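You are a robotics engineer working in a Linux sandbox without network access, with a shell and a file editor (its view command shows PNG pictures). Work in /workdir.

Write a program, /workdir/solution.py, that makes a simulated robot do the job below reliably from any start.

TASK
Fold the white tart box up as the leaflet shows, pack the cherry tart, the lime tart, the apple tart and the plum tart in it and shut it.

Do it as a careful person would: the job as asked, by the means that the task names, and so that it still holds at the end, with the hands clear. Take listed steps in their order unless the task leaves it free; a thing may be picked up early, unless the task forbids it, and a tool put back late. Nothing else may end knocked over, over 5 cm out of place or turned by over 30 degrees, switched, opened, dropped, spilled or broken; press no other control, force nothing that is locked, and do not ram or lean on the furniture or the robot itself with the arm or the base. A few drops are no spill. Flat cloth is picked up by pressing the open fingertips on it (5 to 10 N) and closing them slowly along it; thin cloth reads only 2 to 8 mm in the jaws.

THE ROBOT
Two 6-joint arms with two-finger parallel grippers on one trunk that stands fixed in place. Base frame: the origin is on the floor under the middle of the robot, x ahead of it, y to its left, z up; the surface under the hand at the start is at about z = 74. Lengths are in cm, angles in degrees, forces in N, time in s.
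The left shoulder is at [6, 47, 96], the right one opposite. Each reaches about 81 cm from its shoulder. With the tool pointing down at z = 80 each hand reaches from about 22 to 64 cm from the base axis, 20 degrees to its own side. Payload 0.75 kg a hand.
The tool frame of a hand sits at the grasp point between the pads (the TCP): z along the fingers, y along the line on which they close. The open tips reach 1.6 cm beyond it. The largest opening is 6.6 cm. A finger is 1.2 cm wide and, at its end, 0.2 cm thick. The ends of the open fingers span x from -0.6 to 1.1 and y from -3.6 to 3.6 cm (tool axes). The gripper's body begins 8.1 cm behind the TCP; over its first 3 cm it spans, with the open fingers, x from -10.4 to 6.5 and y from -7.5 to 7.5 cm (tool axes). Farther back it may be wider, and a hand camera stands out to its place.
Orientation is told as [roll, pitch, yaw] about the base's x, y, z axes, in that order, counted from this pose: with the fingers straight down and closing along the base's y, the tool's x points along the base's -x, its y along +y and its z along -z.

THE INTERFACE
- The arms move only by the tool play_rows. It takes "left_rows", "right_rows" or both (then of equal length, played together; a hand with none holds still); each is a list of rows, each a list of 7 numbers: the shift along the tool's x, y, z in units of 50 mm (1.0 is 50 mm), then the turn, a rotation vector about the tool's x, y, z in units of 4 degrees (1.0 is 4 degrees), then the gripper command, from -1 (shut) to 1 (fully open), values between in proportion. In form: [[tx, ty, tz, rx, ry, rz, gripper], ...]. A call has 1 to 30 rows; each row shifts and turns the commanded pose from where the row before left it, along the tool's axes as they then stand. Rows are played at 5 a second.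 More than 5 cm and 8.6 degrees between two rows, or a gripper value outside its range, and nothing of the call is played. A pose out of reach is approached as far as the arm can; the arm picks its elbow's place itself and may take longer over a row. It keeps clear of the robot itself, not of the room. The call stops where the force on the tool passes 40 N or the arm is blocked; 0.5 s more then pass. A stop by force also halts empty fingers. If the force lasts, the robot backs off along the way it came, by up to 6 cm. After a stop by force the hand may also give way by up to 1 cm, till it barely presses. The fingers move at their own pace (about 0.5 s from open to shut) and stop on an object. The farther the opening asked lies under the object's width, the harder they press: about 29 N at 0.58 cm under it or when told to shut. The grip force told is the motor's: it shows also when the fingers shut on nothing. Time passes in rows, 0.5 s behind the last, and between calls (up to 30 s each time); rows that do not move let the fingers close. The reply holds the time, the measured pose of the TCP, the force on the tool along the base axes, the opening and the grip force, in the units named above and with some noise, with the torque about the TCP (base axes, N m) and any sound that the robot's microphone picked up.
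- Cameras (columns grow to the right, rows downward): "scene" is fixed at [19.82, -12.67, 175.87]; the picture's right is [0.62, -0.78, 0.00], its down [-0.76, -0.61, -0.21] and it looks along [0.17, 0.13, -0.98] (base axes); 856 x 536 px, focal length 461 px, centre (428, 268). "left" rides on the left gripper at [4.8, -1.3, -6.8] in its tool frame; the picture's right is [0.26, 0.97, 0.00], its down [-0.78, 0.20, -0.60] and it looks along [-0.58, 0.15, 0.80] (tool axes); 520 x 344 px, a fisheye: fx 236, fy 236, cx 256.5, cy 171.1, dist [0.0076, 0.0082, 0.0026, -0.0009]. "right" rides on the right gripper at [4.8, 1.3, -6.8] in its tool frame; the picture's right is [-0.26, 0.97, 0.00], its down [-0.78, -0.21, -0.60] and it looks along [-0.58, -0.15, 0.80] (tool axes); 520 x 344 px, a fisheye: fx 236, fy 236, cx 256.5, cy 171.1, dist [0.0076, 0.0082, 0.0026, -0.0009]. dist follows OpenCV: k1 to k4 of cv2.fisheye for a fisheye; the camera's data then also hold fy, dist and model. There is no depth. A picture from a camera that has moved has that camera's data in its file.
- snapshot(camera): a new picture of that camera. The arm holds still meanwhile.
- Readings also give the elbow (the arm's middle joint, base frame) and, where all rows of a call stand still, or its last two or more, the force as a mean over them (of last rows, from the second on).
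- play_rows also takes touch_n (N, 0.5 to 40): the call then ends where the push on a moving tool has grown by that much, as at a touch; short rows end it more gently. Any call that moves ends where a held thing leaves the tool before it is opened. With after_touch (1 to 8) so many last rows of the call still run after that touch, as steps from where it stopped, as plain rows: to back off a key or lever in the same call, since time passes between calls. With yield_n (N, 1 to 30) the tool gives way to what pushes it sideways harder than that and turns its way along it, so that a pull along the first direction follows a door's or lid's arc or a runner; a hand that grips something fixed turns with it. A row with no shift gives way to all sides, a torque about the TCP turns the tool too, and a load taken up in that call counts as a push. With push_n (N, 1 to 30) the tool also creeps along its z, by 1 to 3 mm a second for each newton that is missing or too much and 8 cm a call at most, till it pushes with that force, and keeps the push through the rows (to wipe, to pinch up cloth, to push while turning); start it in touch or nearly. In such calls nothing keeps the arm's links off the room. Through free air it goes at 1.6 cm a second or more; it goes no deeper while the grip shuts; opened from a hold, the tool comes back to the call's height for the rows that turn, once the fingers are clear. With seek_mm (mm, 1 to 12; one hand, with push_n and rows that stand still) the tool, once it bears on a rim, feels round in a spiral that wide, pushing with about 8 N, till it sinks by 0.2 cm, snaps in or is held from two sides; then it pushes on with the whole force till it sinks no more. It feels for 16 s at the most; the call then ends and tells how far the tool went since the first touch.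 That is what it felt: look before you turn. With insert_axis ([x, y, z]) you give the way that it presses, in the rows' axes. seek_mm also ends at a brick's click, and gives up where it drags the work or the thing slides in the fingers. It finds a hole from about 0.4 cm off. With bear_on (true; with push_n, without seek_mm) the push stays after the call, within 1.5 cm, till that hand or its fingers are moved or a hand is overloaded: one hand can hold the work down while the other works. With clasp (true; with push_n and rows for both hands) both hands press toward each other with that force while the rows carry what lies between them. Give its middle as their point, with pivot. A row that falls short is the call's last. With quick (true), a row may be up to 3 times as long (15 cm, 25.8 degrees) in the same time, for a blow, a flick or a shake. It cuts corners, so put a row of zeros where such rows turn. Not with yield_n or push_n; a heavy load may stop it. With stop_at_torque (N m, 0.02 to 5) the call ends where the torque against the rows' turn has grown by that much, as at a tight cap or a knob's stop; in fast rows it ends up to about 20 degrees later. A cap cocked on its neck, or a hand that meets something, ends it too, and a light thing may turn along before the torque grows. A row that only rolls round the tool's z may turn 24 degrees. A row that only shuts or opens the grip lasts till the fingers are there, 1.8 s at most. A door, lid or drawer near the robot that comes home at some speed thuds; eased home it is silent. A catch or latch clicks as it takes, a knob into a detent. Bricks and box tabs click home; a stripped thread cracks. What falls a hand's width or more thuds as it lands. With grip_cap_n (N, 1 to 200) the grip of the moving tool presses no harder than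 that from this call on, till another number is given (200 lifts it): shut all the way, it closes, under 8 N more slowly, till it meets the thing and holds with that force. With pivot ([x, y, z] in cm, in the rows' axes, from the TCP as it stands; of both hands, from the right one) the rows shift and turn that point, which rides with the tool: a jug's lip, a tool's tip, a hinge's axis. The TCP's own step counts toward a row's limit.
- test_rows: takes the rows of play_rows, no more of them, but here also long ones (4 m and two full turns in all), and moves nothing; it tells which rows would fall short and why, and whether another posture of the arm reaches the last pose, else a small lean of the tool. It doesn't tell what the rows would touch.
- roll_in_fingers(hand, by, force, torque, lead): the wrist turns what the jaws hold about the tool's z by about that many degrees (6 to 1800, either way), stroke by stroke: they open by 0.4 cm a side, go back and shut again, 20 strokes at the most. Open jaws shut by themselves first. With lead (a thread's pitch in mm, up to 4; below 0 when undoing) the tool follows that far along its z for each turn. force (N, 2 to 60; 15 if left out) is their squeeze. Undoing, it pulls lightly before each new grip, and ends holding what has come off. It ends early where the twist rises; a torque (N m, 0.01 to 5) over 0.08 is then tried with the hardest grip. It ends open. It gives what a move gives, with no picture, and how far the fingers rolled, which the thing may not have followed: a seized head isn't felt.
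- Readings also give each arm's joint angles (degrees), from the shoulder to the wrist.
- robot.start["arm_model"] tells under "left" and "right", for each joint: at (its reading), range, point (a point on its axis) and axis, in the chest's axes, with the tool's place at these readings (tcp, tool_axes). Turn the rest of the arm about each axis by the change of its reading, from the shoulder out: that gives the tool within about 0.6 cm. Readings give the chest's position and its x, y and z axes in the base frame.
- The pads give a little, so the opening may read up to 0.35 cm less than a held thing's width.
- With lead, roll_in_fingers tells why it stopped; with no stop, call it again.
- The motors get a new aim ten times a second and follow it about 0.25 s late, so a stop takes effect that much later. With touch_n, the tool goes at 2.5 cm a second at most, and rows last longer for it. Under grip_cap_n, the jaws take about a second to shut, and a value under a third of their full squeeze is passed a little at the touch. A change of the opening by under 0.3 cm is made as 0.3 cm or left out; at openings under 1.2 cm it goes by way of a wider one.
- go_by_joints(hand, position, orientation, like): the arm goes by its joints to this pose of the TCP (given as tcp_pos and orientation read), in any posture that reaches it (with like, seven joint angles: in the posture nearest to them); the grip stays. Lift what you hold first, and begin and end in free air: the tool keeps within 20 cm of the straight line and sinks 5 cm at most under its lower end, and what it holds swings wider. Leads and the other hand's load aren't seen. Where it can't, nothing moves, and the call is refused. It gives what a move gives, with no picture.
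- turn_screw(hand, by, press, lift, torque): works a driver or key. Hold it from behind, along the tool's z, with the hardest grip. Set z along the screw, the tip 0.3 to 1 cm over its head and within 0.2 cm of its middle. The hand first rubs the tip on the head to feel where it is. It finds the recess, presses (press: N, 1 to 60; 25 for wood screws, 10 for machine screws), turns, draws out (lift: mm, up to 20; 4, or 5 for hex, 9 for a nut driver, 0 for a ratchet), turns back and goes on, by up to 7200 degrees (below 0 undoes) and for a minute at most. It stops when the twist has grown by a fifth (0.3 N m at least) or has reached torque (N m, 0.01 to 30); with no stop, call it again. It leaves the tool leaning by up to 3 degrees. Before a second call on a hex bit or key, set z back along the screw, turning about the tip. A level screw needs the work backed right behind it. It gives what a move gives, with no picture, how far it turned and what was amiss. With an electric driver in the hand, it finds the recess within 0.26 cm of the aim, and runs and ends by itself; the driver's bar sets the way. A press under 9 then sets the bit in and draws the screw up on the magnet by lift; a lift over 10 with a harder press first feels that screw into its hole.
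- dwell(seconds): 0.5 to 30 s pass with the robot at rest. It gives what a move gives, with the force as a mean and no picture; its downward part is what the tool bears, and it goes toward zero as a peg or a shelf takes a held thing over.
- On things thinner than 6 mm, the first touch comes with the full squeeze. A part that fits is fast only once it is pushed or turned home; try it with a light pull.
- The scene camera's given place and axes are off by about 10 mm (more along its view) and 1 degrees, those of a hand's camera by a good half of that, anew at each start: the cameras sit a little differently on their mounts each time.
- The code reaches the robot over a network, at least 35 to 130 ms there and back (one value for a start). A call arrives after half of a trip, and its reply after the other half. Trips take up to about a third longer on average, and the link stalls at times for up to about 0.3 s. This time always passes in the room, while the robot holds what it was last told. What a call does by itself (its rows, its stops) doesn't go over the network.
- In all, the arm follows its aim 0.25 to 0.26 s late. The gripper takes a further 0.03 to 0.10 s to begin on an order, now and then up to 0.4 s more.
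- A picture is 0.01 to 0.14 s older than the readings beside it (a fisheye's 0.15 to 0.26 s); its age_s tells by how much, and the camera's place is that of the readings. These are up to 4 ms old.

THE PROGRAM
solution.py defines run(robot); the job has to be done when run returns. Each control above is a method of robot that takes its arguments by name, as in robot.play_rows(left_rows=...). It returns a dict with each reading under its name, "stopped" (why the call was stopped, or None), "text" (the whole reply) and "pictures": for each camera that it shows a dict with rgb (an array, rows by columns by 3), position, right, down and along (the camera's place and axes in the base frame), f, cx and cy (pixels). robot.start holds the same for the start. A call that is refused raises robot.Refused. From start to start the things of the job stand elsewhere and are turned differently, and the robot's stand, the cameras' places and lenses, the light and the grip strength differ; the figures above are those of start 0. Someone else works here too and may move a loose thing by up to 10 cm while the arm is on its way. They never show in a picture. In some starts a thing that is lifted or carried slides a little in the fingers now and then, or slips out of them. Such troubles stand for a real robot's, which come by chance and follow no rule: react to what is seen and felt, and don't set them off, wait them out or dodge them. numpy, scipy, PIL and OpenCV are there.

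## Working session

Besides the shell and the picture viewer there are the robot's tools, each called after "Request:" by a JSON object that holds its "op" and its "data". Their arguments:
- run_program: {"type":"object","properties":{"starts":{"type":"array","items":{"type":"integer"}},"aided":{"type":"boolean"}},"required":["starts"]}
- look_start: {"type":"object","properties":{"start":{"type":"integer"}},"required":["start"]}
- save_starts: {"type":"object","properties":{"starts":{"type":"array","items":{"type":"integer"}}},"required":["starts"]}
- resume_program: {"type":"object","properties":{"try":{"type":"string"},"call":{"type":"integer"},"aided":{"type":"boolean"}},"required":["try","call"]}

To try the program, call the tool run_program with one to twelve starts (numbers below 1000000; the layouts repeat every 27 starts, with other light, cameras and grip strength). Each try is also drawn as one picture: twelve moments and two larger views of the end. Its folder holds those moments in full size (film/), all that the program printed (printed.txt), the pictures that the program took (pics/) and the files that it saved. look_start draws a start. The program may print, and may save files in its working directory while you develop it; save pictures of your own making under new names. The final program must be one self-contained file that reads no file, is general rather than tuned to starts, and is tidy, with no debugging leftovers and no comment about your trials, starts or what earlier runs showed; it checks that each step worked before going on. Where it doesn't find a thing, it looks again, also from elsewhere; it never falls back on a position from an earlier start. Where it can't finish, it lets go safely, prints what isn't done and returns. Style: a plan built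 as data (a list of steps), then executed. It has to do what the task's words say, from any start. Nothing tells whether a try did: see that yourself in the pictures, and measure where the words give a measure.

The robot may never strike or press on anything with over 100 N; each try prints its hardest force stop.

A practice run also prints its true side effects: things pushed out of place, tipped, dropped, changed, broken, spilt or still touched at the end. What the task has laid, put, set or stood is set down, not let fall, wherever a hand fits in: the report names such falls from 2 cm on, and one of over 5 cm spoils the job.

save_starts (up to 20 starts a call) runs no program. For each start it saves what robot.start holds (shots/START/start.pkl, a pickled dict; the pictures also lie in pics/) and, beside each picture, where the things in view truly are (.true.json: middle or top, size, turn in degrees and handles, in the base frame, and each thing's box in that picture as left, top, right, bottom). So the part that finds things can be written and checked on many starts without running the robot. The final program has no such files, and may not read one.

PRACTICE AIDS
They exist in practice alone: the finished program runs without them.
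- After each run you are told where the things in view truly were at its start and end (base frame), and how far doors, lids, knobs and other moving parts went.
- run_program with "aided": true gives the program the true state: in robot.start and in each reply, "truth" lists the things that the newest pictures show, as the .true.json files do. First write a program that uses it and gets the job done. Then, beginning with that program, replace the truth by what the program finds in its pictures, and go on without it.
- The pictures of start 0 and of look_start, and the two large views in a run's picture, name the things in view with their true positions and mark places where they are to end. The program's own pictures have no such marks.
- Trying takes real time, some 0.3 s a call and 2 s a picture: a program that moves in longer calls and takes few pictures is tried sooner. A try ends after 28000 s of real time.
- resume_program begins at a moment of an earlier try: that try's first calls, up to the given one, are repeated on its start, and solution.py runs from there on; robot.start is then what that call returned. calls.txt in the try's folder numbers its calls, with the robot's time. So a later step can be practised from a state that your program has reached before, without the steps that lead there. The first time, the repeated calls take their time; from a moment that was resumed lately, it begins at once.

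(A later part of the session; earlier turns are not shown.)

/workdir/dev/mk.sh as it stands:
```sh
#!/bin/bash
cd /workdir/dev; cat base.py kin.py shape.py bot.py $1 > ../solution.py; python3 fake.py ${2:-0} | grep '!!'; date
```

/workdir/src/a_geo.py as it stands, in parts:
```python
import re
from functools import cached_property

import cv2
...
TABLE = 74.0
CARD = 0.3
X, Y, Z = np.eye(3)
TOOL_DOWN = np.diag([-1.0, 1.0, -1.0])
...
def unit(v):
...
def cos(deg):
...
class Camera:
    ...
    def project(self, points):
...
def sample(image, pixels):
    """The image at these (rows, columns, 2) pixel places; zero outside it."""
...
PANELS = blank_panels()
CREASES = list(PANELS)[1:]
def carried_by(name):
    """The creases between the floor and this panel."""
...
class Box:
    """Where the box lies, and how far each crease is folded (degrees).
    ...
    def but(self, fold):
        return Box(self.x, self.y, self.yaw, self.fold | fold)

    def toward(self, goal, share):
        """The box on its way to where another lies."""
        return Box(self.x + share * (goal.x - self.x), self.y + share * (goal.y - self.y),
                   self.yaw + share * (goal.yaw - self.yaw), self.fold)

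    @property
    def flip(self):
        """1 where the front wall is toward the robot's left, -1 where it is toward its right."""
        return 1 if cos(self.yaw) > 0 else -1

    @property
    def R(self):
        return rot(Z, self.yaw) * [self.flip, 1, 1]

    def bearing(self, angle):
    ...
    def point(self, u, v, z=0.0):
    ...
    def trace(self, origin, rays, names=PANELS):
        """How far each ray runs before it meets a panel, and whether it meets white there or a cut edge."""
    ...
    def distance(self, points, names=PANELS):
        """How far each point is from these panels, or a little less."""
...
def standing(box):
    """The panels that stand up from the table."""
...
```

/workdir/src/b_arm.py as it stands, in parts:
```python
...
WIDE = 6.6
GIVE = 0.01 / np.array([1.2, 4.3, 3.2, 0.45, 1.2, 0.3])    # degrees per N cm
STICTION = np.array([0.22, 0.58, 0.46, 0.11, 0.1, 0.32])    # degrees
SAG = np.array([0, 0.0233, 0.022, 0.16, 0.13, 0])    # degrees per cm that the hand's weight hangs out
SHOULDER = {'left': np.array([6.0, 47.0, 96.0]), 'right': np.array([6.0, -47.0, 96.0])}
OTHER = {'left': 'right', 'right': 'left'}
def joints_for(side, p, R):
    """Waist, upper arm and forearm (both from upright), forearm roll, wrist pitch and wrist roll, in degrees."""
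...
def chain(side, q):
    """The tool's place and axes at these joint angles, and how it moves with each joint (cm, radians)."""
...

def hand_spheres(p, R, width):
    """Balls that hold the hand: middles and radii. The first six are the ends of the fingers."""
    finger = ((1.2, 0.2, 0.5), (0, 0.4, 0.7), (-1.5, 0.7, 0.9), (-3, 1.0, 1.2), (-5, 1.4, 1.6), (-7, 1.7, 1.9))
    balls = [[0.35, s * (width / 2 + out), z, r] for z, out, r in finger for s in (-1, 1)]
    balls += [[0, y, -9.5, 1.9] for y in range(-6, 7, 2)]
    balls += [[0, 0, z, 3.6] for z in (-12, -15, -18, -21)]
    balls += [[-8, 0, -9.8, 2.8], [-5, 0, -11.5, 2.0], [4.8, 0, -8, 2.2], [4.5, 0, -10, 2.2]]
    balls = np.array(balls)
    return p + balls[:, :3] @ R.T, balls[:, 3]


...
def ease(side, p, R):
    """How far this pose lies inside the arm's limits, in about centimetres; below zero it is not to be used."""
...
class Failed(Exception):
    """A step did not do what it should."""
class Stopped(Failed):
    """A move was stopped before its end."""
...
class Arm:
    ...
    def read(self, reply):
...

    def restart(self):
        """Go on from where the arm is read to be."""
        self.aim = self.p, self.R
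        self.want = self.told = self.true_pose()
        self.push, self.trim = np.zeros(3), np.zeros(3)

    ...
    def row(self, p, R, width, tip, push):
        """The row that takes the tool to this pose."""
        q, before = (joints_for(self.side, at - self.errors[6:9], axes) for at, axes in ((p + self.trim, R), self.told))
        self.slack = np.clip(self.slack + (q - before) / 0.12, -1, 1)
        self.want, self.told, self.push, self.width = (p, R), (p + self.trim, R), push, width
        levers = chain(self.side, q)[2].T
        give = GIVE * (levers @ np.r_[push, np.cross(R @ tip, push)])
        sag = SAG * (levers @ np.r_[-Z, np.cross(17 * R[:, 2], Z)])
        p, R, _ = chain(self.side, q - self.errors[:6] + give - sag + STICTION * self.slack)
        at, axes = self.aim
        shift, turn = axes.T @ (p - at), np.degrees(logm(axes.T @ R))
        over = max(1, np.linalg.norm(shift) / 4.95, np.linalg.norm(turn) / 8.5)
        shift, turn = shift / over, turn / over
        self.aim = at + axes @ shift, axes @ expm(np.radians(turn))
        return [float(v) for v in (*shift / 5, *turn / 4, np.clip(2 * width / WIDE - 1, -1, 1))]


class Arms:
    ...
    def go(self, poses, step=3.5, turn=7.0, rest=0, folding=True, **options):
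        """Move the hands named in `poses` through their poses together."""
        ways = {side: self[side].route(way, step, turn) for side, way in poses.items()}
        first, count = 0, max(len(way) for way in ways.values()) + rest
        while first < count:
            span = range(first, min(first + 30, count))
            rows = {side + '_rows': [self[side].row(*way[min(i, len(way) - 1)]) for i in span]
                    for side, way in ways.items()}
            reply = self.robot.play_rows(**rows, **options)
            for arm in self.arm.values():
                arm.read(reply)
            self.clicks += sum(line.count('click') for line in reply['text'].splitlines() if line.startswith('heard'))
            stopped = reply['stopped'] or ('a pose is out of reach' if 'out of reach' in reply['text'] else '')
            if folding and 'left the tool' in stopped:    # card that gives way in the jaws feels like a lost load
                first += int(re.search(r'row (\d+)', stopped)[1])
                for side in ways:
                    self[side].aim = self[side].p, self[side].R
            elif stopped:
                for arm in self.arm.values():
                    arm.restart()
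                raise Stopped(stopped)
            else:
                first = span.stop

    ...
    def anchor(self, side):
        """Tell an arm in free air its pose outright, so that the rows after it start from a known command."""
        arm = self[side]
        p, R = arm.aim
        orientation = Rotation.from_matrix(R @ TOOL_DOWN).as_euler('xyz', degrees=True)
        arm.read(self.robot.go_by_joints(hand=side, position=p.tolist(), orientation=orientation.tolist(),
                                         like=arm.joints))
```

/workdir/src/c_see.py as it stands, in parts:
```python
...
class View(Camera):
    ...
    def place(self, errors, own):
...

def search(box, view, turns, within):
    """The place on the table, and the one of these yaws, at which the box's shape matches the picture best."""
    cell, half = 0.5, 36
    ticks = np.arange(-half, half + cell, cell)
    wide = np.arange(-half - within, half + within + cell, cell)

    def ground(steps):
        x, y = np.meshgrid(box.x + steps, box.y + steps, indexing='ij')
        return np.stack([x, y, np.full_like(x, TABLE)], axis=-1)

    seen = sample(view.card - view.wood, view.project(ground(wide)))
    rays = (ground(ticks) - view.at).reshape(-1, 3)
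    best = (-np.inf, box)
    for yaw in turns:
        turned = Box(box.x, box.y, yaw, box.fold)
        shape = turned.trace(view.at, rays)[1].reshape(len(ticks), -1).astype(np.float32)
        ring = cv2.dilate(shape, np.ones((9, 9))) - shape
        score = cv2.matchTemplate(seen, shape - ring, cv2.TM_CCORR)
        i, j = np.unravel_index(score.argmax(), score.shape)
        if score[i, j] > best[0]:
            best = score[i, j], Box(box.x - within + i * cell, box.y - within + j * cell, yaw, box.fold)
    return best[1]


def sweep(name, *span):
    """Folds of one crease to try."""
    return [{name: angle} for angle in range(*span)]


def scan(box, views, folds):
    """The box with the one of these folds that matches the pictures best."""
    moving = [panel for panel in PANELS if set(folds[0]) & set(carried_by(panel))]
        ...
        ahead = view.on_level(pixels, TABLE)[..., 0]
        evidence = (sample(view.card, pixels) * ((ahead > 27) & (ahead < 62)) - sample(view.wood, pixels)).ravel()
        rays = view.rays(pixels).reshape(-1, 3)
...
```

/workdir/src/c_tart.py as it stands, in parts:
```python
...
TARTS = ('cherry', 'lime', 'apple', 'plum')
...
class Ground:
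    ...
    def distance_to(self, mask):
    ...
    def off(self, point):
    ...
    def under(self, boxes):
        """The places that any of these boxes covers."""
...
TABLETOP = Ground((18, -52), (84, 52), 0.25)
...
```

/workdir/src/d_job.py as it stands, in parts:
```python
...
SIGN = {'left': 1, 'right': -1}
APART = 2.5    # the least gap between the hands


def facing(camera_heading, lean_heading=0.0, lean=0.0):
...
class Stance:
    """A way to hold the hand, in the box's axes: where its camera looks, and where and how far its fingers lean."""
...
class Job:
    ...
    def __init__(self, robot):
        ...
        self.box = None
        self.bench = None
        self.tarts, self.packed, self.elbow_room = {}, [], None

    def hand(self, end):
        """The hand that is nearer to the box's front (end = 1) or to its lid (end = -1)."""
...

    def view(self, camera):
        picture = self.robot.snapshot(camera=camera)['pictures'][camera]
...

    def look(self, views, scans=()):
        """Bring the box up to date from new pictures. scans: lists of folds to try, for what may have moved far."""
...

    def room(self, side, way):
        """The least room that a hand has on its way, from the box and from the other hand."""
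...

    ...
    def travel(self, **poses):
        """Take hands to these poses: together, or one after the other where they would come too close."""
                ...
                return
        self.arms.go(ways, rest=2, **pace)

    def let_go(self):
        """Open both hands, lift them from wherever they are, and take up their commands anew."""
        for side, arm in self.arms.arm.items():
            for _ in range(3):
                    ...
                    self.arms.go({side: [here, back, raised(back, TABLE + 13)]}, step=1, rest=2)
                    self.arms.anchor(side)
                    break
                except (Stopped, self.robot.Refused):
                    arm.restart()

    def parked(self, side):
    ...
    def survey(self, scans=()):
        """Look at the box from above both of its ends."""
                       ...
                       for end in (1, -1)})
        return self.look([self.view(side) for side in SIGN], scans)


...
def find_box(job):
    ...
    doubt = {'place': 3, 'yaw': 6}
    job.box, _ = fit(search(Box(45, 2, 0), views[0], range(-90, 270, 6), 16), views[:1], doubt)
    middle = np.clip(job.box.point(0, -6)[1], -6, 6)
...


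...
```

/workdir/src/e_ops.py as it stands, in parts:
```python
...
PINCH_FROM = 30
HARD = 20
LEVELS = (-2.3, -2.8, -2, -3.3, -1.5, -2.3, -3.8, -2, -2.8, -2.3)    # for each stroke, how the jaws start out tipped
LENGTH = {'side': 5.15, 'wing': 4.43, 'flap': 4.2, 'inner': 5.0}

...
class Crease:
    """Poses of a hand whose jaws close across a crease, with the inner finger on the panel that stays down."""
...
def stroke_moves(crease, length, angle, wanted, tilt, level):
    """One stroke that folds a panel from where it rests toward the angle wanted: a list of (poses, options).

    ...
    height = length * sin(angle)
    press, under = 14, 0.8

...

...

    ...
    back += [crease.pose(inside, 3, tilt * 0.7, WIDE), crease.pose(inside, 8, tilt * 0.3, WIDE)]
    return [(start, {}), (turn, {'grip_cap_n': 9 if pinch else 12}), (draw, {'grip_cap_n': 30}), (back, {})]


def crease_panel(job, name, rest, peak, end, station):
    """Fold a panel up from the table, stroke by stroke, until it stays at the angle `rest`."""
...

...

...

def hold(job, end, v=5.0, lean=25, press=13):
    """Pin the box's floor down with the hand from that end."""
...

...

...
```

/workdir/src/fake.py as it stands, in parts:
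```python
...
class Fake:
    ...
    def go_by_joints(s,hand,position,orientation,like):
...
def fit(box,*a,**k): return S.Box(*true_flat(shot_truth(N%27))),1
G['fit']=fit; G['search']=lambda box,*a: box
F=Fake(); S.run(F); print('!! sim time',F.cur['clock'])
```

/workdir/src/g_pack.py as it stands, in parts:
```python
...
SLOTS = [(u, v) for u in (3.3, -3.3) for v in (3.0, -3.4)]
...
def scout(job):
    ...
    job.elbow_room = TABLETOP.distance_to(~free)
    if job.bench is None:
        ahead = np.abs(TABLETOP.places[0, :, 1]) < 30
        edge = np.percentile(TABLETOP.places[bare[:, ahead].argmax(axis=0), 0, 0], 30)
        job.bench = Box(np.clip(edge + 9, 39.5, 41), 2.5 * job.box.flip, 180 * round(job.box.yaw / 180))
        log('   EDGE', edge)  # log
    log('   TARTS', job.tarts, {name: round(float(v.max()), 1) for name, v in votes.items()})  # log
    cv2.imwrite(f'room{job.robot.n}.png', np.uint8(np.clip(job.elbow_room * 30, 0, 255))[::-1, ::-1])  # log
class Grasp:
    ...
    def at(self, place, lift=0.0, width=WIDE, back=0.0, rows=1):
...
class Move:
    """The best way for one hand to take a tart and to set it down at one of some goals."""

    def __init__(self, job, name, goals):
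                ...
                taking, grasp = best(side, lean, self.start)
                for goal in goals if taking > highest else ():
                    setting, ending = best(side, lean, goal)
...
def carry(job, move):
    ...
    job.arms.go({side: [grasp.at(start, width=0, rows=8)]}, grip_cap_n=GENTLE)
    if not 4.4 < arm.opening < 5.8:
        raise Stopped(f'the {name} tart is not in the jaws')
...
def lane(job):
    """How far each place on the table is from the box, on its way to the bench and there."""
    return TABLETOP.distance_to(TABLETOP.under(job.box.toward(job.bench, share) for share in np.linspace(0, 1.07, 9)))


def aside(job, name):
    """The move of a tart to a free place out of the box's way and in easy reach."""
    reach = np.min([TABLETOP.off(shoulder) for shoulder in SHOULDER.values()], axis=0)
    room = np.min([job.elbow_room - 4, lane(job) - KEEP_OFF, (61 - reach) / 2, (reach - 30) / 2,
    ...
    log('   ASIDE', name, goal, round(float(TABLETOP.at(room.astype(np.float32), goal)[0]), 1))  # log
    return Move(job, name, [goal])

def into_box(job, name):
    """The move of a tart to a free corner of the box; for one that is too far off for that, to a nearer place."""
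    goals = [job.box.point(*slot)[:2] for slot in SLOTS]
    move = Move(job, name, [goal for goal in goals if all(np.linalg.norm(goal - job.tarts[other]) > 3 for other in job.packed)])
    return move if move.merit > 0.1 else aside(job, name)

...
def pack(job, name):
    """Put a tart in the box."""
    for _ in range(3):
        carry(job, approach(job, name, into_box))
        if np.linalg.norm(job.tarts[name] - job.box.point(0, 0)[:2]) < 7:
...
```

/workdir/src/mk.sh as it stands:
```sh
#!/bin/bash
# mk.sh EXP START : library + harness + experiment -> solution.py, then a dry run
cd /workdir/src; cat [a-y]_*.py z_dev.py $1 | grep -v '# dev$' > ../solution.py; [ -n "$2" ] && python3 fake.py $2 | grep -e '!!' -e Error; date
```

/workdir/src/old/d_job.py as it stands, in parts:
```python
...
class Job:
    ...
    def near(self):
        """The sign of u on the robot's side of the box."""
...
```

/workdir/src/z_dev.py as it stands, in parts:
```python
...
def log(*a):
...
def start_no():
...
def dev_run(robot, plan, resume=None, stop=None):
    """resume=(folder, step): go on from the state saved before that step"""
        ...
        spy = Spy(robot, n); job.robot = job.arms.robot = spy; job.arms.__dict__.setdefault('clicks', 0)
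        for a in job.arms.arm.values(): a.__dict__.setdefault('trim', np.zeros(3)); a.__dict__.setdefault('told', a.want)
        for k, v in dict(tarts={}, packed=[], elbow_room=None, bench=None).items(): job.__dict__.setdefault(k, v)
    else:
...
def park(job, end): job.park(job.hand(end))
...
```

```bash
cd /workdir/src; python3 - <<'E'
def sub(f,a,b,n=1):
    s=open(f).read(); assert s.count(a)>=1,(f,a); open(f,'w').write(s.replace(a,b) if n==0 else s.replace(a,b,n))
# ---- arms: command after a stop
sub('b_arm.py','''def hand_spheres(''','''def sag(side, q):
    """How far the hand's weight turns each joint from what it is told."""
    _, R, levers = chain(side, q)
    return SAG * (np.r_[-Z, np.cross(17 * R[:, 2], Z)] @ levers)


def hand_spheres(''')
sub('b_arm.py','''        levers = chain(self.side, q)[2].T
        give = GIVE * (levers @ np.r_[push, np.cross(R @ tip, push)])
        sag = SAG * (levers @ np.r_[-Z, np.cross(17 * R[:, 2], Z)])
        p, R, _ = chain(self.side, q - self.errors[:6] + give - sag + STICTION * self.slack)
''','''        give = GIVE * (np.r_[push, np.cross(R @ tip, push)] @ chain(self.side, q)[2])
        p, R, _ = chain(self.side, q - self.errors[:6] + give - sag(self.side, q) + STICTION * self.slack)
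''')
sub('b_arm.py','''    def restart(self):
        """Go on from where the arm is read to be."""
        self.aim = self.p, self.R
''','''    def halt(self):
        """After a stop the robot holds the arm where it is, by a command that can only be guessed."""
        q = joints_for(self.side, self.p, self.R)
        self.aim, self.adrift = chain(self.side, q - sag(self.side, q))[:2], True

    def restart(self):
        """Go on from where the arm is read to be."""
        self.halt()
''')
sub('b_arm.py','''                    self[side].aim = self[side].p, self[side].R
''','''                    self[side].halt()
''')
sub('b_arm.py','''        arm.read(self.robot.go_by_joints(hand=side, position=p.tolist(), orientation=orientation.tolist(),
                                         like=arm.joints))''','''        with suppress(self.robot.Refused):
            arm.read(self.robot.go_by_joints(hand=side, position=p.tolist(), orientation=orientation.tolist(),
                                             like=arm.joints))
            arm.adrift = False''')
sub('a_geo.py','import re\n','import re\nfrom contextlib import suppress\n')
# ---- search over several views
s=open('c_see.py').read(); a=s.index('def search('); b=s.index('def sweep(')
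s=s[:a]+'''def search(box, views, turns, within):
    """The place on the table, and the one of these yaws, at which the box's shape matches the pictures best."""
    cell, half = 0.5, 36
    ticks = np.arange(-half, half + cell, cell)
    wide = np.arange(-half - within, half + within + cell, cell)

    def ground(steps):
        x, y = np.meshgrid(box.x + steps, box.y + steps, indexing='ij')
        return np.stack([x, y, np.full_like(x, TABLE)], axis=-1)

    seen = {view: sample(view.card - view.wood, view.project(ground(wide))) for view in views}
    best = (-np.inf, box)
    for yaw in turns:
        turned, score = Box(box.x, box.y, yaw, box.fold), 0
        for view in views:
            white = turned.trace(view.at, (ground(ticks) - view.at).reshape(-1, 3))[1]
            shape = white.reshape(len(ticks), -1).astype(np.float32)
            ring = cv2.dilate(shape, np.ones((9, 9))) - shape
            score += cv2.matchTemplate(seen[view], shape - ring, cv2.TM_CCORR)
        i, j = np.unravel_index(score.argmax(), score.shape)
        if score[i, j] > best[0]:
            best = score[i, j], Box(box.x - within + i * cell, box.y - within + j * cell, yaw, box.fold)
    return best[1]


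'''+s[b:]
s=s.replace('def scan(box, views, folds):\n    """The box with the one of these folds that matches the pictures best."""','def scan(box, views, folds, edge):\n    """The box with the one of these folds that matches the pictures best. edge: where the table begins."""')
s=s.replace('(ahead > 27)','(ahead > edge)')
open('c_see.py','w').write(s)
# ---- job
s=open('d_job.py').read(); a=s.index('    def look(self'); b=s.index('    def room(self')
s=s[:a]+'''    def match(self, box, views, scans):
        """The box near this one that fits the pictures best, and the share of its outline that was found."""
        doubt = {name: 1.5 for name, angle in box.fold.items() if abs(angle) > 2} | {'place': 1.5, 'yaw': 3}
        doubt |= {name: 6 for folds in scans for name in folds[0]}
        for reaches in ((24, 16, 10, 6), (10, 6, 4, 3, 3)):
            for folds in scans:
                box = scan(box, views, folds, self.edge)
            box, share = fit(box, views, doubt, reaches)
        log('   SEE', np.array([box.x, box.y, box.yaw]), {k: round(float(v), 1) for k, v in box.fold.items() if abs(v) > .9}, round(share, 2))  # log
        return box, share

    def look(self, views, scans=()):
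        """Bring the box up to date from new pictures. scans: lists of folds to try, for what may have moved far."""
        box, share = self.match(self.box, views, scans)
        if share < TRUST + 0.1:
            views = views + [self.view('scene')]
            found = search(self.box, views, self.box.yaw + np.arange(-32, 33, 4), 13)
            box, share = max((box, share), self.match(found, views, scans), key=lambda result: result[1])
        if share < TRUST:
            raise Stopped('the box is not to be seen as it should be')
        self.box = box

'''+s[b:]
s=s.replace("APART = 2.5    # the least gap between the hands\n","APART = 2.5    # the least gap between the hands\nTRUST = 0.45    # the least share of the box's outline that has to be found in the pictures\n")
s=s.replace('''        self.bench = None
''','''        self.edge = None
''')
s=s.replace('''    def view(self, camera):''','''    def bench(self, toward_front=2.0, whole=False):
        """A place for the box where the hands reach it. whole: with its near panels over the table as well."""
        x = max(self.edge + 14, 39.5) if whole else np.clip(self.edge + 9, 39.5, 41)
        return Box(x, toward_front * self.box.flip, 180 * round(self.box.yaw / 180))

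    def view(self, camera):''')
s=s.replace('''        self.arms.go(ways, rest=2, **pace)
''','''        self.arms.go(ways, rest=2, **pace)
        for side in ways:
            if self.arms[side].adrift:
                self.arms.anchor(side)
''')
s=s.replace('''                    self.arms.anchor(side)
                    break
                except (Stopped, self.robot.Refused):
                    arm.restart()
''','''                    self.arms.anchor(side)
                    break
                except Stopped:
                    continue
''')
s=s.replace("search(Box(45, 2, 0), views[0], range","search(Box(45, 2, 0), views[:1], range")
s=s.replace("        return self.look([self.view(side) for side in SIGN], scans)","        self.look([self.view(side) for side in SIGN], scans)")
open('d_job.py','w').write(s)
# ---- creasing and dragging
s=open('e_ops.py').read(); a=s.index('def crease_panel('); b=s.index('def hold(')
s=s[:a]+'''def crease_panel(job, name, rest, peak, end, station, bench):
    """Fold a panel up from the table, stroke by stroke, until it stays at the angle `rest`."""
    side, length, bench = job.hand(end), LENGTH[name.strip('+-')], job.bench(bench, whole=name.endswith('-'))
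    walls = [other for other in standing(job.box) if name not in carried_by(other)]
    ears = [other for other in CREASES if PANELS[other][0] == name and 'ear' in other]

    def merit(finger, lean=0, tilt=40, insides=(1, 4)):
        crease = Crease(job.box, name, station, finger, lean)
        least = 1.5
        for pose in [crease.pose(insides[0], CARD, -3, WIDE), crease.pose(insides[0], CARD, tilt, 5),
                     crease.pose(insides[0], CARD, tilt, WIDE), crease.pose(insides[1], CARD, tilt, 1.5)]:
            middles, radii = hand_spheres(pose.p, pose.R, pose.width)
            room = (job.box.distance(middles, walls) - radii).min() + 0.7
            least = min(least, ease(side, pose.p, pose.R), room)
        facing_box = np.sign(crease.level[:, 0] @ (crease.origin - job.box.point(0, -5)))
        return least + min(least, 0) * 3 + 0.3 * facing_box - abs(lean) / 20 + tilt / 12

    def inspect():
        job.park(OTHER[side])
        crease, views, angle = Crease(job.box, name, station, finger), [], job.box.fold[name]
        outside, far_inside, over = (crease.pose(inside, 10.5, 0, WIDE) for inside in (-2, 15, 9))
        for pose in (outside if ease(side, outside.p, outside.R) > 0.3 else far_inside, over):
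            job.travel(**{side: pose})
            views.append(job.view(side))
        job.look(views + [job.view(OTHER[side])],
                 [sweep(name, 0, 108, 3)] + [sweep(ear, -40, 9, 8) for ear in ears if angle > PINCH_FROM])
        return job.box.fold[name]

    drag_box(job, bench)
    finger = max((1, -1), key=merit)
    angle = inspect()
    for level in LEVELS:
        if angle > rest:
            return
        if not job.box.near(bench, 2.2):
            drag_box(job, bench)
            angle = inspect()
        inside = min(WIDE - 0.6 - length * cos(angle), length)
        choices = [(lean, tilt) for lean in (-18, -9, 0, 9, 18) for tilt in (32, 36, 40, 44)]
        lean, tilt = max(choices, key=lambda choice: merit(finger, *choice, (inside, inside))
                         - abs(choice[0]) / 15 * (angle < 10))
        log('   stroke', finger, lean, tilt, level, round(merit(finger, lean, tilt, (inside, inside)) - tilt / 12, 1))  # log
        crease = Crease(job.box, name, station, finger, lean)
        for poses, options in stroke_moves(crease, length, angle, peak, tilt, level):
            if poses:
                job.arms.go({side: poses}, **options)
            if poses and 'grip_cap_n' in options: job.view(OTHER[side])  # log
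        peak += 3 * (angle > PINCH_FROM + 25)
        angle = inspect()
    if angle <= rest:
        raise Failed(f'the {name} would not fold')


# ---------------------------------------------------------------- moving and holding the box

def drag_box(job, bench):
    """Slide the box under the fingertips of both hands to this place."""
    press, friction = 8, 0.45
    spots = {1: (7.85, WALL) if job.box.fold['front'] > 80 else (11, CARD), -1: (-19, CARD)}
    for slack in (1, 1, 1.5, 2):
        box = job.box
        if box.near(bench, slack):
            return

        def pressing(end, share, above, down=0.0, along=0.0):
            u, (v, z) = np.clip(42 - box.x, -3, 0), spots[end]
            moved = box.toward(bench, 1.07 * share)
            way = moved.R.T @ unit(bench.point(u, v) - box.point(u, v))
            return Stance(moved, -90 * end).at(u, v, z + above, 3, push=along * way - down * Z, rows=2)

        job.travel(**{job.hand(end): pressing(end, 0, 2.5) for end in spots})
        job.arms.go({job.hand(end): [pressing(end, 0, 0.3), pressing(end, 0, 0, press)]
                     + [pressing(end, share, 0, press, friction * press) for share in np.linspace(0, 1, 6)]
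                     + [pressing(end, 1, 0, press, friction * press), pressing(end, 1, 0, press),
                        pressing(end, 1, 0.5), pressing(end, 1, 11 - spots[end][1])] for end in spots}, rest=2)
        job.box = box.toward(bench, 1)
        job.look([job.view(side) for side in SIGN])
    if not job.box.near(bench, 2.2):
        raise Failed('the box would not slide into reach')


'''+s[b:]
s=s.replace('''    for _ in range(3):
        job.survey([sweep(name, -48''','''    drag_box(job, job.bench())
    for _ in range(3):
        job.survey([sweep(name, -48''')
s=s.replace("LEVELS = (-2.3, -2.8, -2, -3.3, -1.5, -2.3, -3.8, -2, -2.8, -2.3)    # for each stroke, how the jaws start out tipped",
"LEVELS = (-2.3, -1.8, -2.8, -1.3, -3.3, -2.3, -3.8) * 2    # for each stroke, how the jaws start out tipped")
s=s.replace("press, under = 14, 0.8","press, under = PRESS, 0.8").replace("HARD = 20\n","HARD = 20\nPRESS, TURN = 14, 7\n")
s=s.replace("(turn, {'grip_cap_n': 9 if pinch else 12})","(turn, {'grip_cap_n': 9 if pinch else 12, 'turn': TURN})")
open('e_ops.py','w').write(s)
sub('a_geo.py','''    @property
    def flip''','''    def near(self, goal, slack):
        return np.hypot(self.x - goal.x, self.y - goal.y) < slack and abs(self.yaw - goal.yaw) < 3 * slack

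    @property
    def flip''')
sub('a_geo.py','CARD = 0.3\n','CARD, WALL = 0.3, 5.35\n')
# ---- tarts
sub('g_pack.py','''    if job.bench is None:
        ahead = np.abs(TABLETOP.places[0, :, 1]) < 30
        edge = np.percentile(TABLETOP.places[bare[:, ahead].argmax(axis=0), 0, 0], 30)
        job.bench = Box(np.clip(edge + 9, 39.5, 41), 2.5 * job.box.flip, 180 * round(job.box.yaw / 180))
        log('   EDGE', edge)  # log
''','''    if job.edge is None:
        ahead = np.abs(TABLETOP.places[0, :, 1]) < 30
        job.edge = np.percentile(TABLETOP.places[bare[:, ahead].argmax(axis=0), 0, 0], 30)
        log('   EDGE', job.edge)  # log
''')
sub('g_pack.py','''    """How far each place on the table is from the box, on its way to the bench and there."""
    return TABLETOP.distance_to(TABLETOP.under(job.box.toward(job.bench, share) for share in np.linspace(0, 1.07, 9)))
''','''    """How far each place on the table is from the box, on its way from bench to bench."""
    stops = [job.box] if standing(job.box) else [job.box, job.bench(3.5, whole=True), job.bench(3.5)]
    stops = [start.toward(end, share) for start, end in zip(stops, stops[1:] + [job.bench()])
             for share in np.linspace(0, 1.07, 9)]
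    return TABLETOP.distance_to(TABLETOP.under(stops))
''')
sub('g_pack.py','4.4 < arm.opening','3.8 < arm.opening')
sub('g_pack.py','''    """The best way for one hand to take a tart and to set it down at one of some goals."""''','''    """The best way for one hand to take a tart and to set it down at one of that hand's goals."""''')
sub('g_pack.py','for goal in goals if taking','for goal in goals[side] if taking')
sub('g_pack.py','return Move(job, name, [goal])','return Move(job, name, dict.fromkeys(SIGN, [goal]))')
sub('g_pack.py','''    goals = [job.box.point(*slot)[:2] for slot in SLOTS]
    move = Move(job, name, [goal for goal in goals if all(np.linalg.norm(goal - job.tarts[other]) > 3 for other in job.packed)])
''','''    free = {slot: job.box.point(*slot)[:2] for slot in SLOTS}
    free = {slot: goal for slot, goal in free.items()
            if all(np.linalg.norm(goal - job.tarts[other]) > 3 for other in job.packed)}
    move = Move(job, name, {job.hand(end): [goal for (_, v), goal in free.items() if v * end > 0] or list(free.values())
                            for end in (1, -1)})
''')
sub('z_dev.py',"for k, v in dict(tarts={}, packed=[], elbow_room=None, bench=None)","for k, v in dict(tarts={}, packed=[], elbow_room=None, edge=24)")
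sub('z_dev.py',"a.__dict__.setdefault('told', a.want)","a.__dict__.setdefault('told', a.want); a.__dict__.setdefault('adrift', False)")
E
cat > x3.py <<'E'
PLAN = [(find_box,), (scout,), (make_room,), (crease_panel, 'side-', 80, 147, 1, 6, 3.5), (crease_panel, 'inner', 22, 90, 1, 0, 3), (crease_panel, 'side+', 80, 147, 1, 6.3, 3.5),
        (fold_ears, 1), (fold_ears, -1), (roll_front,), (review,), *((pack, name) for name in TARTS), (review,),
        (crease_panel, 'flap', 45, 100, -1, 0, 2), (crease_panel, 'wing+', 86, 160, -1, -21, 2), (crease_panel, 'wing-', 86, 160, -1, -21, 2), (review,), (shut_lid,), (wait,)]
_attempt = attempt
def attempt(job, step, *a): (step(job, *a) if step in (roll_front, shut_lid) else _attempt(job, step, *a))
PRESS, TURN = {0: (18, 7), 21: (14, 3.5), 15: (18, 3.5)}.get(start_no(), (14, 7))
def run(robot): dev_run(robot, PLAN)
E
sed -i "s/^G\['fit'\]=fit/S.Job.edge=property(lambda j: min(true_flat(shot_truth(N%27))[0]-17,32), lambda j,v: None); G['fit']=fit/" fake.py
for n in 0 16 15; do ./mk.sh x3.py; python3 fake.py $n | grep -e '!!' -e Error -e stroke -e STEP -e FAIL -e TART -e ASIDE | cut -c1-150 | awk '{if($1=="stroke") printf "[%s %s %s %s]",$2,$3,$4,$6; else print}' ; done
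```

```text
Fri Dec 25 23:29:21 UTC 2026
STEP 0 after call 0 t=0 find_box []
STEP 1 after call 6 t=14 scout []
   TARTS {'cherry': array([44., 38.]), 'lime': array([ 33.5, -30.5]), 'apple': array([30.5, 34.5]), 'plum': array([ 58.75, -30.25])} {'cherry': 9.0, '
STEP 2 after call 9 t=25 make_room []
   ASIDE lime [62.5 32. ] 1.2
   !!EASE 11 left [-4.9 10. ] [-70.38  87.82   2.08  -0.31  50.1    0.48]
   TART lime left lean 40 looks -71 49 merit -10.06 [ 33.5 -30.5] [ 33.5 -30.5] -> [62.5 32. ]
   !!EASE 12 left [-8.1  2. ] [-70.4   91.27   2.08  -0.31  46.65   0.48]
   !!EASE 13 left [-8.1  0. ] [-70.4   91.27   2.08  -0.31  46.65   0.48]
   !!EASE 14 left [-8.1  0. ] [-70.4   91.27   2.08  -0.31  46.65   0.48]
   !!EASE 15 left [-9.6  2. ] [-70.41  92.62   2.08  -0.31  45.3    0.48]
   !!EASE 16 left [-9.6  0. ] [-70.41  92.62   2.08  -0.31  45.3    0.48]
   !!GAP 17 [2. 2.]
   !!EASE 17 left [-9.5  0. ] [-70.41  91.96   2.08  -0.31  45.96   0.47]
STEP 3 after call 24 t=55 crease_panel ['side-', 80, 147, 1, 6, 3.5]
[1 0 36 1.5][1 -18 44 0.9][1 -9 36 1.3]STEP 4 after call 45 t=109 crease_panel ['inner', 22, 90, 1, 0, 3]
[1 0 44 1.5]STEP 5 after call 55 t=135 crease_panel ['side+', 80, 147, 1, 6.3, 3.5]
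[-1 9 44 1.4][-1 9 44 1.4][-1 0 36 1.6]STEP 6 after call 73 t=178 fold_ears [1]
STEP 7 after call 88 t=227 fold_ears [-1]
STEP 8 after call 101 t=268 roll_front []
STEP 9 after call 116 t=305 review []
STEP 10 after call 117 t=309 pack ['cherry']
   TART cherry left lean 0 looks -45 -45 merit 0.8 [44. 38.] [44. 38.] -> [42.9  5. ]
STEP 11 after call 131 t=335 pack ['lime']
   TART lime left lean 5 looks -15 -45 merit 0.14 [62.5 32. ] [62.5 32. ] -> [36.3  5. ]
STEP 12 after call 144 t=359 pack ['apple']
   TART apple left lean 0 looks 15 -45 merit 0.62 [30.5 34.5] [30.5 34.5] -> [36.3 -1.4]
STEP 13 after call 155 t=382 pack ['plum']
   TART plum right lean 5 looks 45 45 merit 0.23 [ 58.75 -30.25] [ 58.75 -30.25] -> [42.9 -1.4]
STEP 14 after call 169 t=409 review []
STEP 15 after call 171 t=413 crease_panel ['flap', 45, 100, -1, 0, 2]
[1 0 44 1.5][1 0 44 1.5]STEP 16 after call 184 t=443 crease_panel ['wing+', 86, 160, -1, -21, 2]
[1 0 44 1.8][1 0 44 1.8][1 0 44 1.8]STEP 17 after call 202 t=486 crease_panel ['wing-', 86, 160, -1, -21, 2]
[-1 0 44 1.2][-1 0 32 1.8][-1 0 32 1.5]STEP 18 after call 223 t=537 review []
STEP 19 after call 224 t=539 shut_lid []
STEP 20 after call 244 t=588 wait []
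STEP 21 after call 245 t=588
!! sim time 588.0
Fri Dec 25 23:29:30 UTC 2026
STEP 0 after call 0 t=0 find_box []
STEP 1 after call 6 t=15 scout []
   TARTS {'cherry': array([42.25, 27.75]), 'lime': array([ 43.75, -39.75]), 'apple': array([60.5 , 24.25]), 'plum': array([ 54., -40.])} {'cherry': 9.
STEP 2 after call 9 t=25 make_room []
STEP 3 after call 9 t=25 crease_panel ['side-', 80, 147, 1, 6, 3.5]
[1 0 32 1.8][1 -9 36 1.3][1 -18 40 0.7]STEP 4 after call 30 t=76 crease_panel ['inner', 22, 90, 1, 0, 3]
[1 0 40 1.5]STEP 5 after call 40 t=103 crease_panel ['side+', 80, 147, 1, 6.3, 3.5]
[-1 9 44 1.2][-1 9 44 1.4][-1 0 44 0.9]STEP 6 after call 58 t=145 fold_ears [1]
STEP 7 after call 73 t=195 fold_ears [-1]
STEP 8 after call 86 t=235 roll_front []
STEP 9 after call 101 t=273 review []
STEP 10 after call 102 t=276 pack ['cherry']
   TART cherry left lean 0 looks -30 -45 merit 0.88 [42.25 27.75] [42.25 27.75] -> [37.35  5.  ]
STEP 11 after call 116 t=301 pack ['lime']
   TART lime right lean 0 looks 15 45 merit 0.6 [ 43.75 -39.75] [ 43.75 -39.75] -> [37.35 -1.4 ]
STEP 12 after call 130 t=328 pack ['apple']
   TART apple left lean 5 looks -30 -45 merit 0.85 [60.5  24.25] [60.5  24.25] -> [43.95  5.  ]
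STEP 13 after call 144 t=355 pack ['plum']
   TART plum right lean 5 looks 0 45 merit 0.16 [ 54. -40.] [ 54. -40.] -> [43.95 -1.4 ]
STEP 14 after call 158 t=382 review []
STEP 15 after call 159 t=385 crease_panel ['flap', 45, 100, -1, 0, 2]
[1 0 44 1.5][1 0 44 1.5]STEP 16 after call 172 t=414 crease_panel ['wing+', 86, 160, -1, -21, 2]
[1 0 44 1.8][1 0 44 1.8][1 0 44 1.8]STEP 17 after call 190 t=457 crease_panel ['wing-', 86, 160, -1, -21, 2]
[-1 0 44 1.2][-1 0 32 1.8][-1 0 32 1.5]STEP 18 after call 211 t=508 review []
STEP 19 after call 212 t=510 shut_lid []
STEP 20 after call 232 t=559 wait []
STEP 21 after call 233 t=559
!! sim time 559.4000000000002
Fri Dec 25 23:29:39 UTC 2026
STEP 0 after call 0 t=0 find_box []
STEP 1 after call 6 t=14 scout []
   TARTS {'cherry': array([39. , 33.5]), 'lime': array([ 40.75, -38.25]), 'apple': array([67.75, 30.25]), 'plum': array([ 53.5, -34.5])} {'cherry': 9.
STEP 2 after call 9 t=25 make_room []
   ASIDE cherry [57.5 32.5] 0.5
   TART cherry left lean 10 looks -24 -69 merit 0.48 [39.  33.5] [39.  33.5] -> [57.5 32.5]
STEP 3 after call 23 t=48 crease_panel ['side-', 80, 147, 1, 6, 3.5]
[-1 0 32 1.7][-1 9 36 1.3][-1 9 32 1.4]STEP 4 after call 44 t=102 crease_panel ['inner', 22, 90, 1, 0, 3]
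[-1 0 40 1.2]STEP 5 after call 54 t=130 crease_panel ['side+', 80, 147, 1, 6.3, 3.5]
[1 -9 44 0.9][1 -9 44 1.4][1 0 44 0.9]STEP 6 after call 72 t=177 fold_ears [1]
STEP 7 after call 87 t=226 fold_ears [-1]
STEP 8 after call 100 t=266 roll_front []
STEP 9 after call 115 t=304 review []
STEP 10 after call 116 t=307 pack ['cherry']
   TART cherry left lean 0 looks -45 -45 merit 0.65 [57.5 32.5] [57.5 32.5] -> [37.7  1.4]
STEP 11 after call 130 t=334 pack ['lime']
   TART lime right lean 0 looks 90 45 merit 0.52 [ 40.75 -38.25] [ 40.75 -38.25] -> [37.7 -5. ]
STEP 12 after call 144 t=360 pack ['apple']
   TART apple left lean 20 looks -15 15 merit 0.5 [67.75 30.25] [67.75 30.25] -> [44.3  1.4]
STEP 13 after call 158 t=387 pack ['plum']
   TART plum right lean 0 looks 60 45 merit 0.64 [ 53.5 -34.5] [ 53.5 -34.5] -> [44.3 -5. ]
STEP 14 after call 172 t=414 review []
STEP 15 after call 173 t=418 crease_panel ['flap', 45, 100, -1, 0, 2]
[1 0 44 1.8][1 0 44 1.8]STEP 16 after call 186 t=450 crease_panel ['wing+', 86, 160, -1, -21, 2]
[-1 0 44 1.8][-1 0 44 1.8][-1 0 44 1.8]STEP 17 after call 204 t=497 crease_panel ['wing-', 86, 160, -1, -21, 2]
[1 0 44 1.2][1 0 32 1.8][1 0 32 1.5]STEP 18 after call 225 t=551 review []
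STEP 19 after call 226 t=553 shut_lid []
STEP 20 after call 246 t=603 wait []
STEP 21 after call 247 t=603
!! sim time 602.6000000000003
```

```bash
cd /workdir/src; python3 - <<'E'
def sub(f,a,b,n=1):
    s=open(f).read(); assert s.count(a)>=1,(f,a); open(f,'w').write(s.replace(a,b) if n==0 else s.replace(a,b,n))
sub('g_pack.py',"reach = np.min([TABLETOP.off(shoulder) for shoulder in SHOULDER.values()], axis=0)","reach = TABLETOP.off(SHOULDER['left' if job.tarts[name][1] > 0 else 'right'])")
E
./mk.sh x3.py 21
```

```text
!! sim time 631.6
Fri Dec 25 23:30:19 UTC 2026
```

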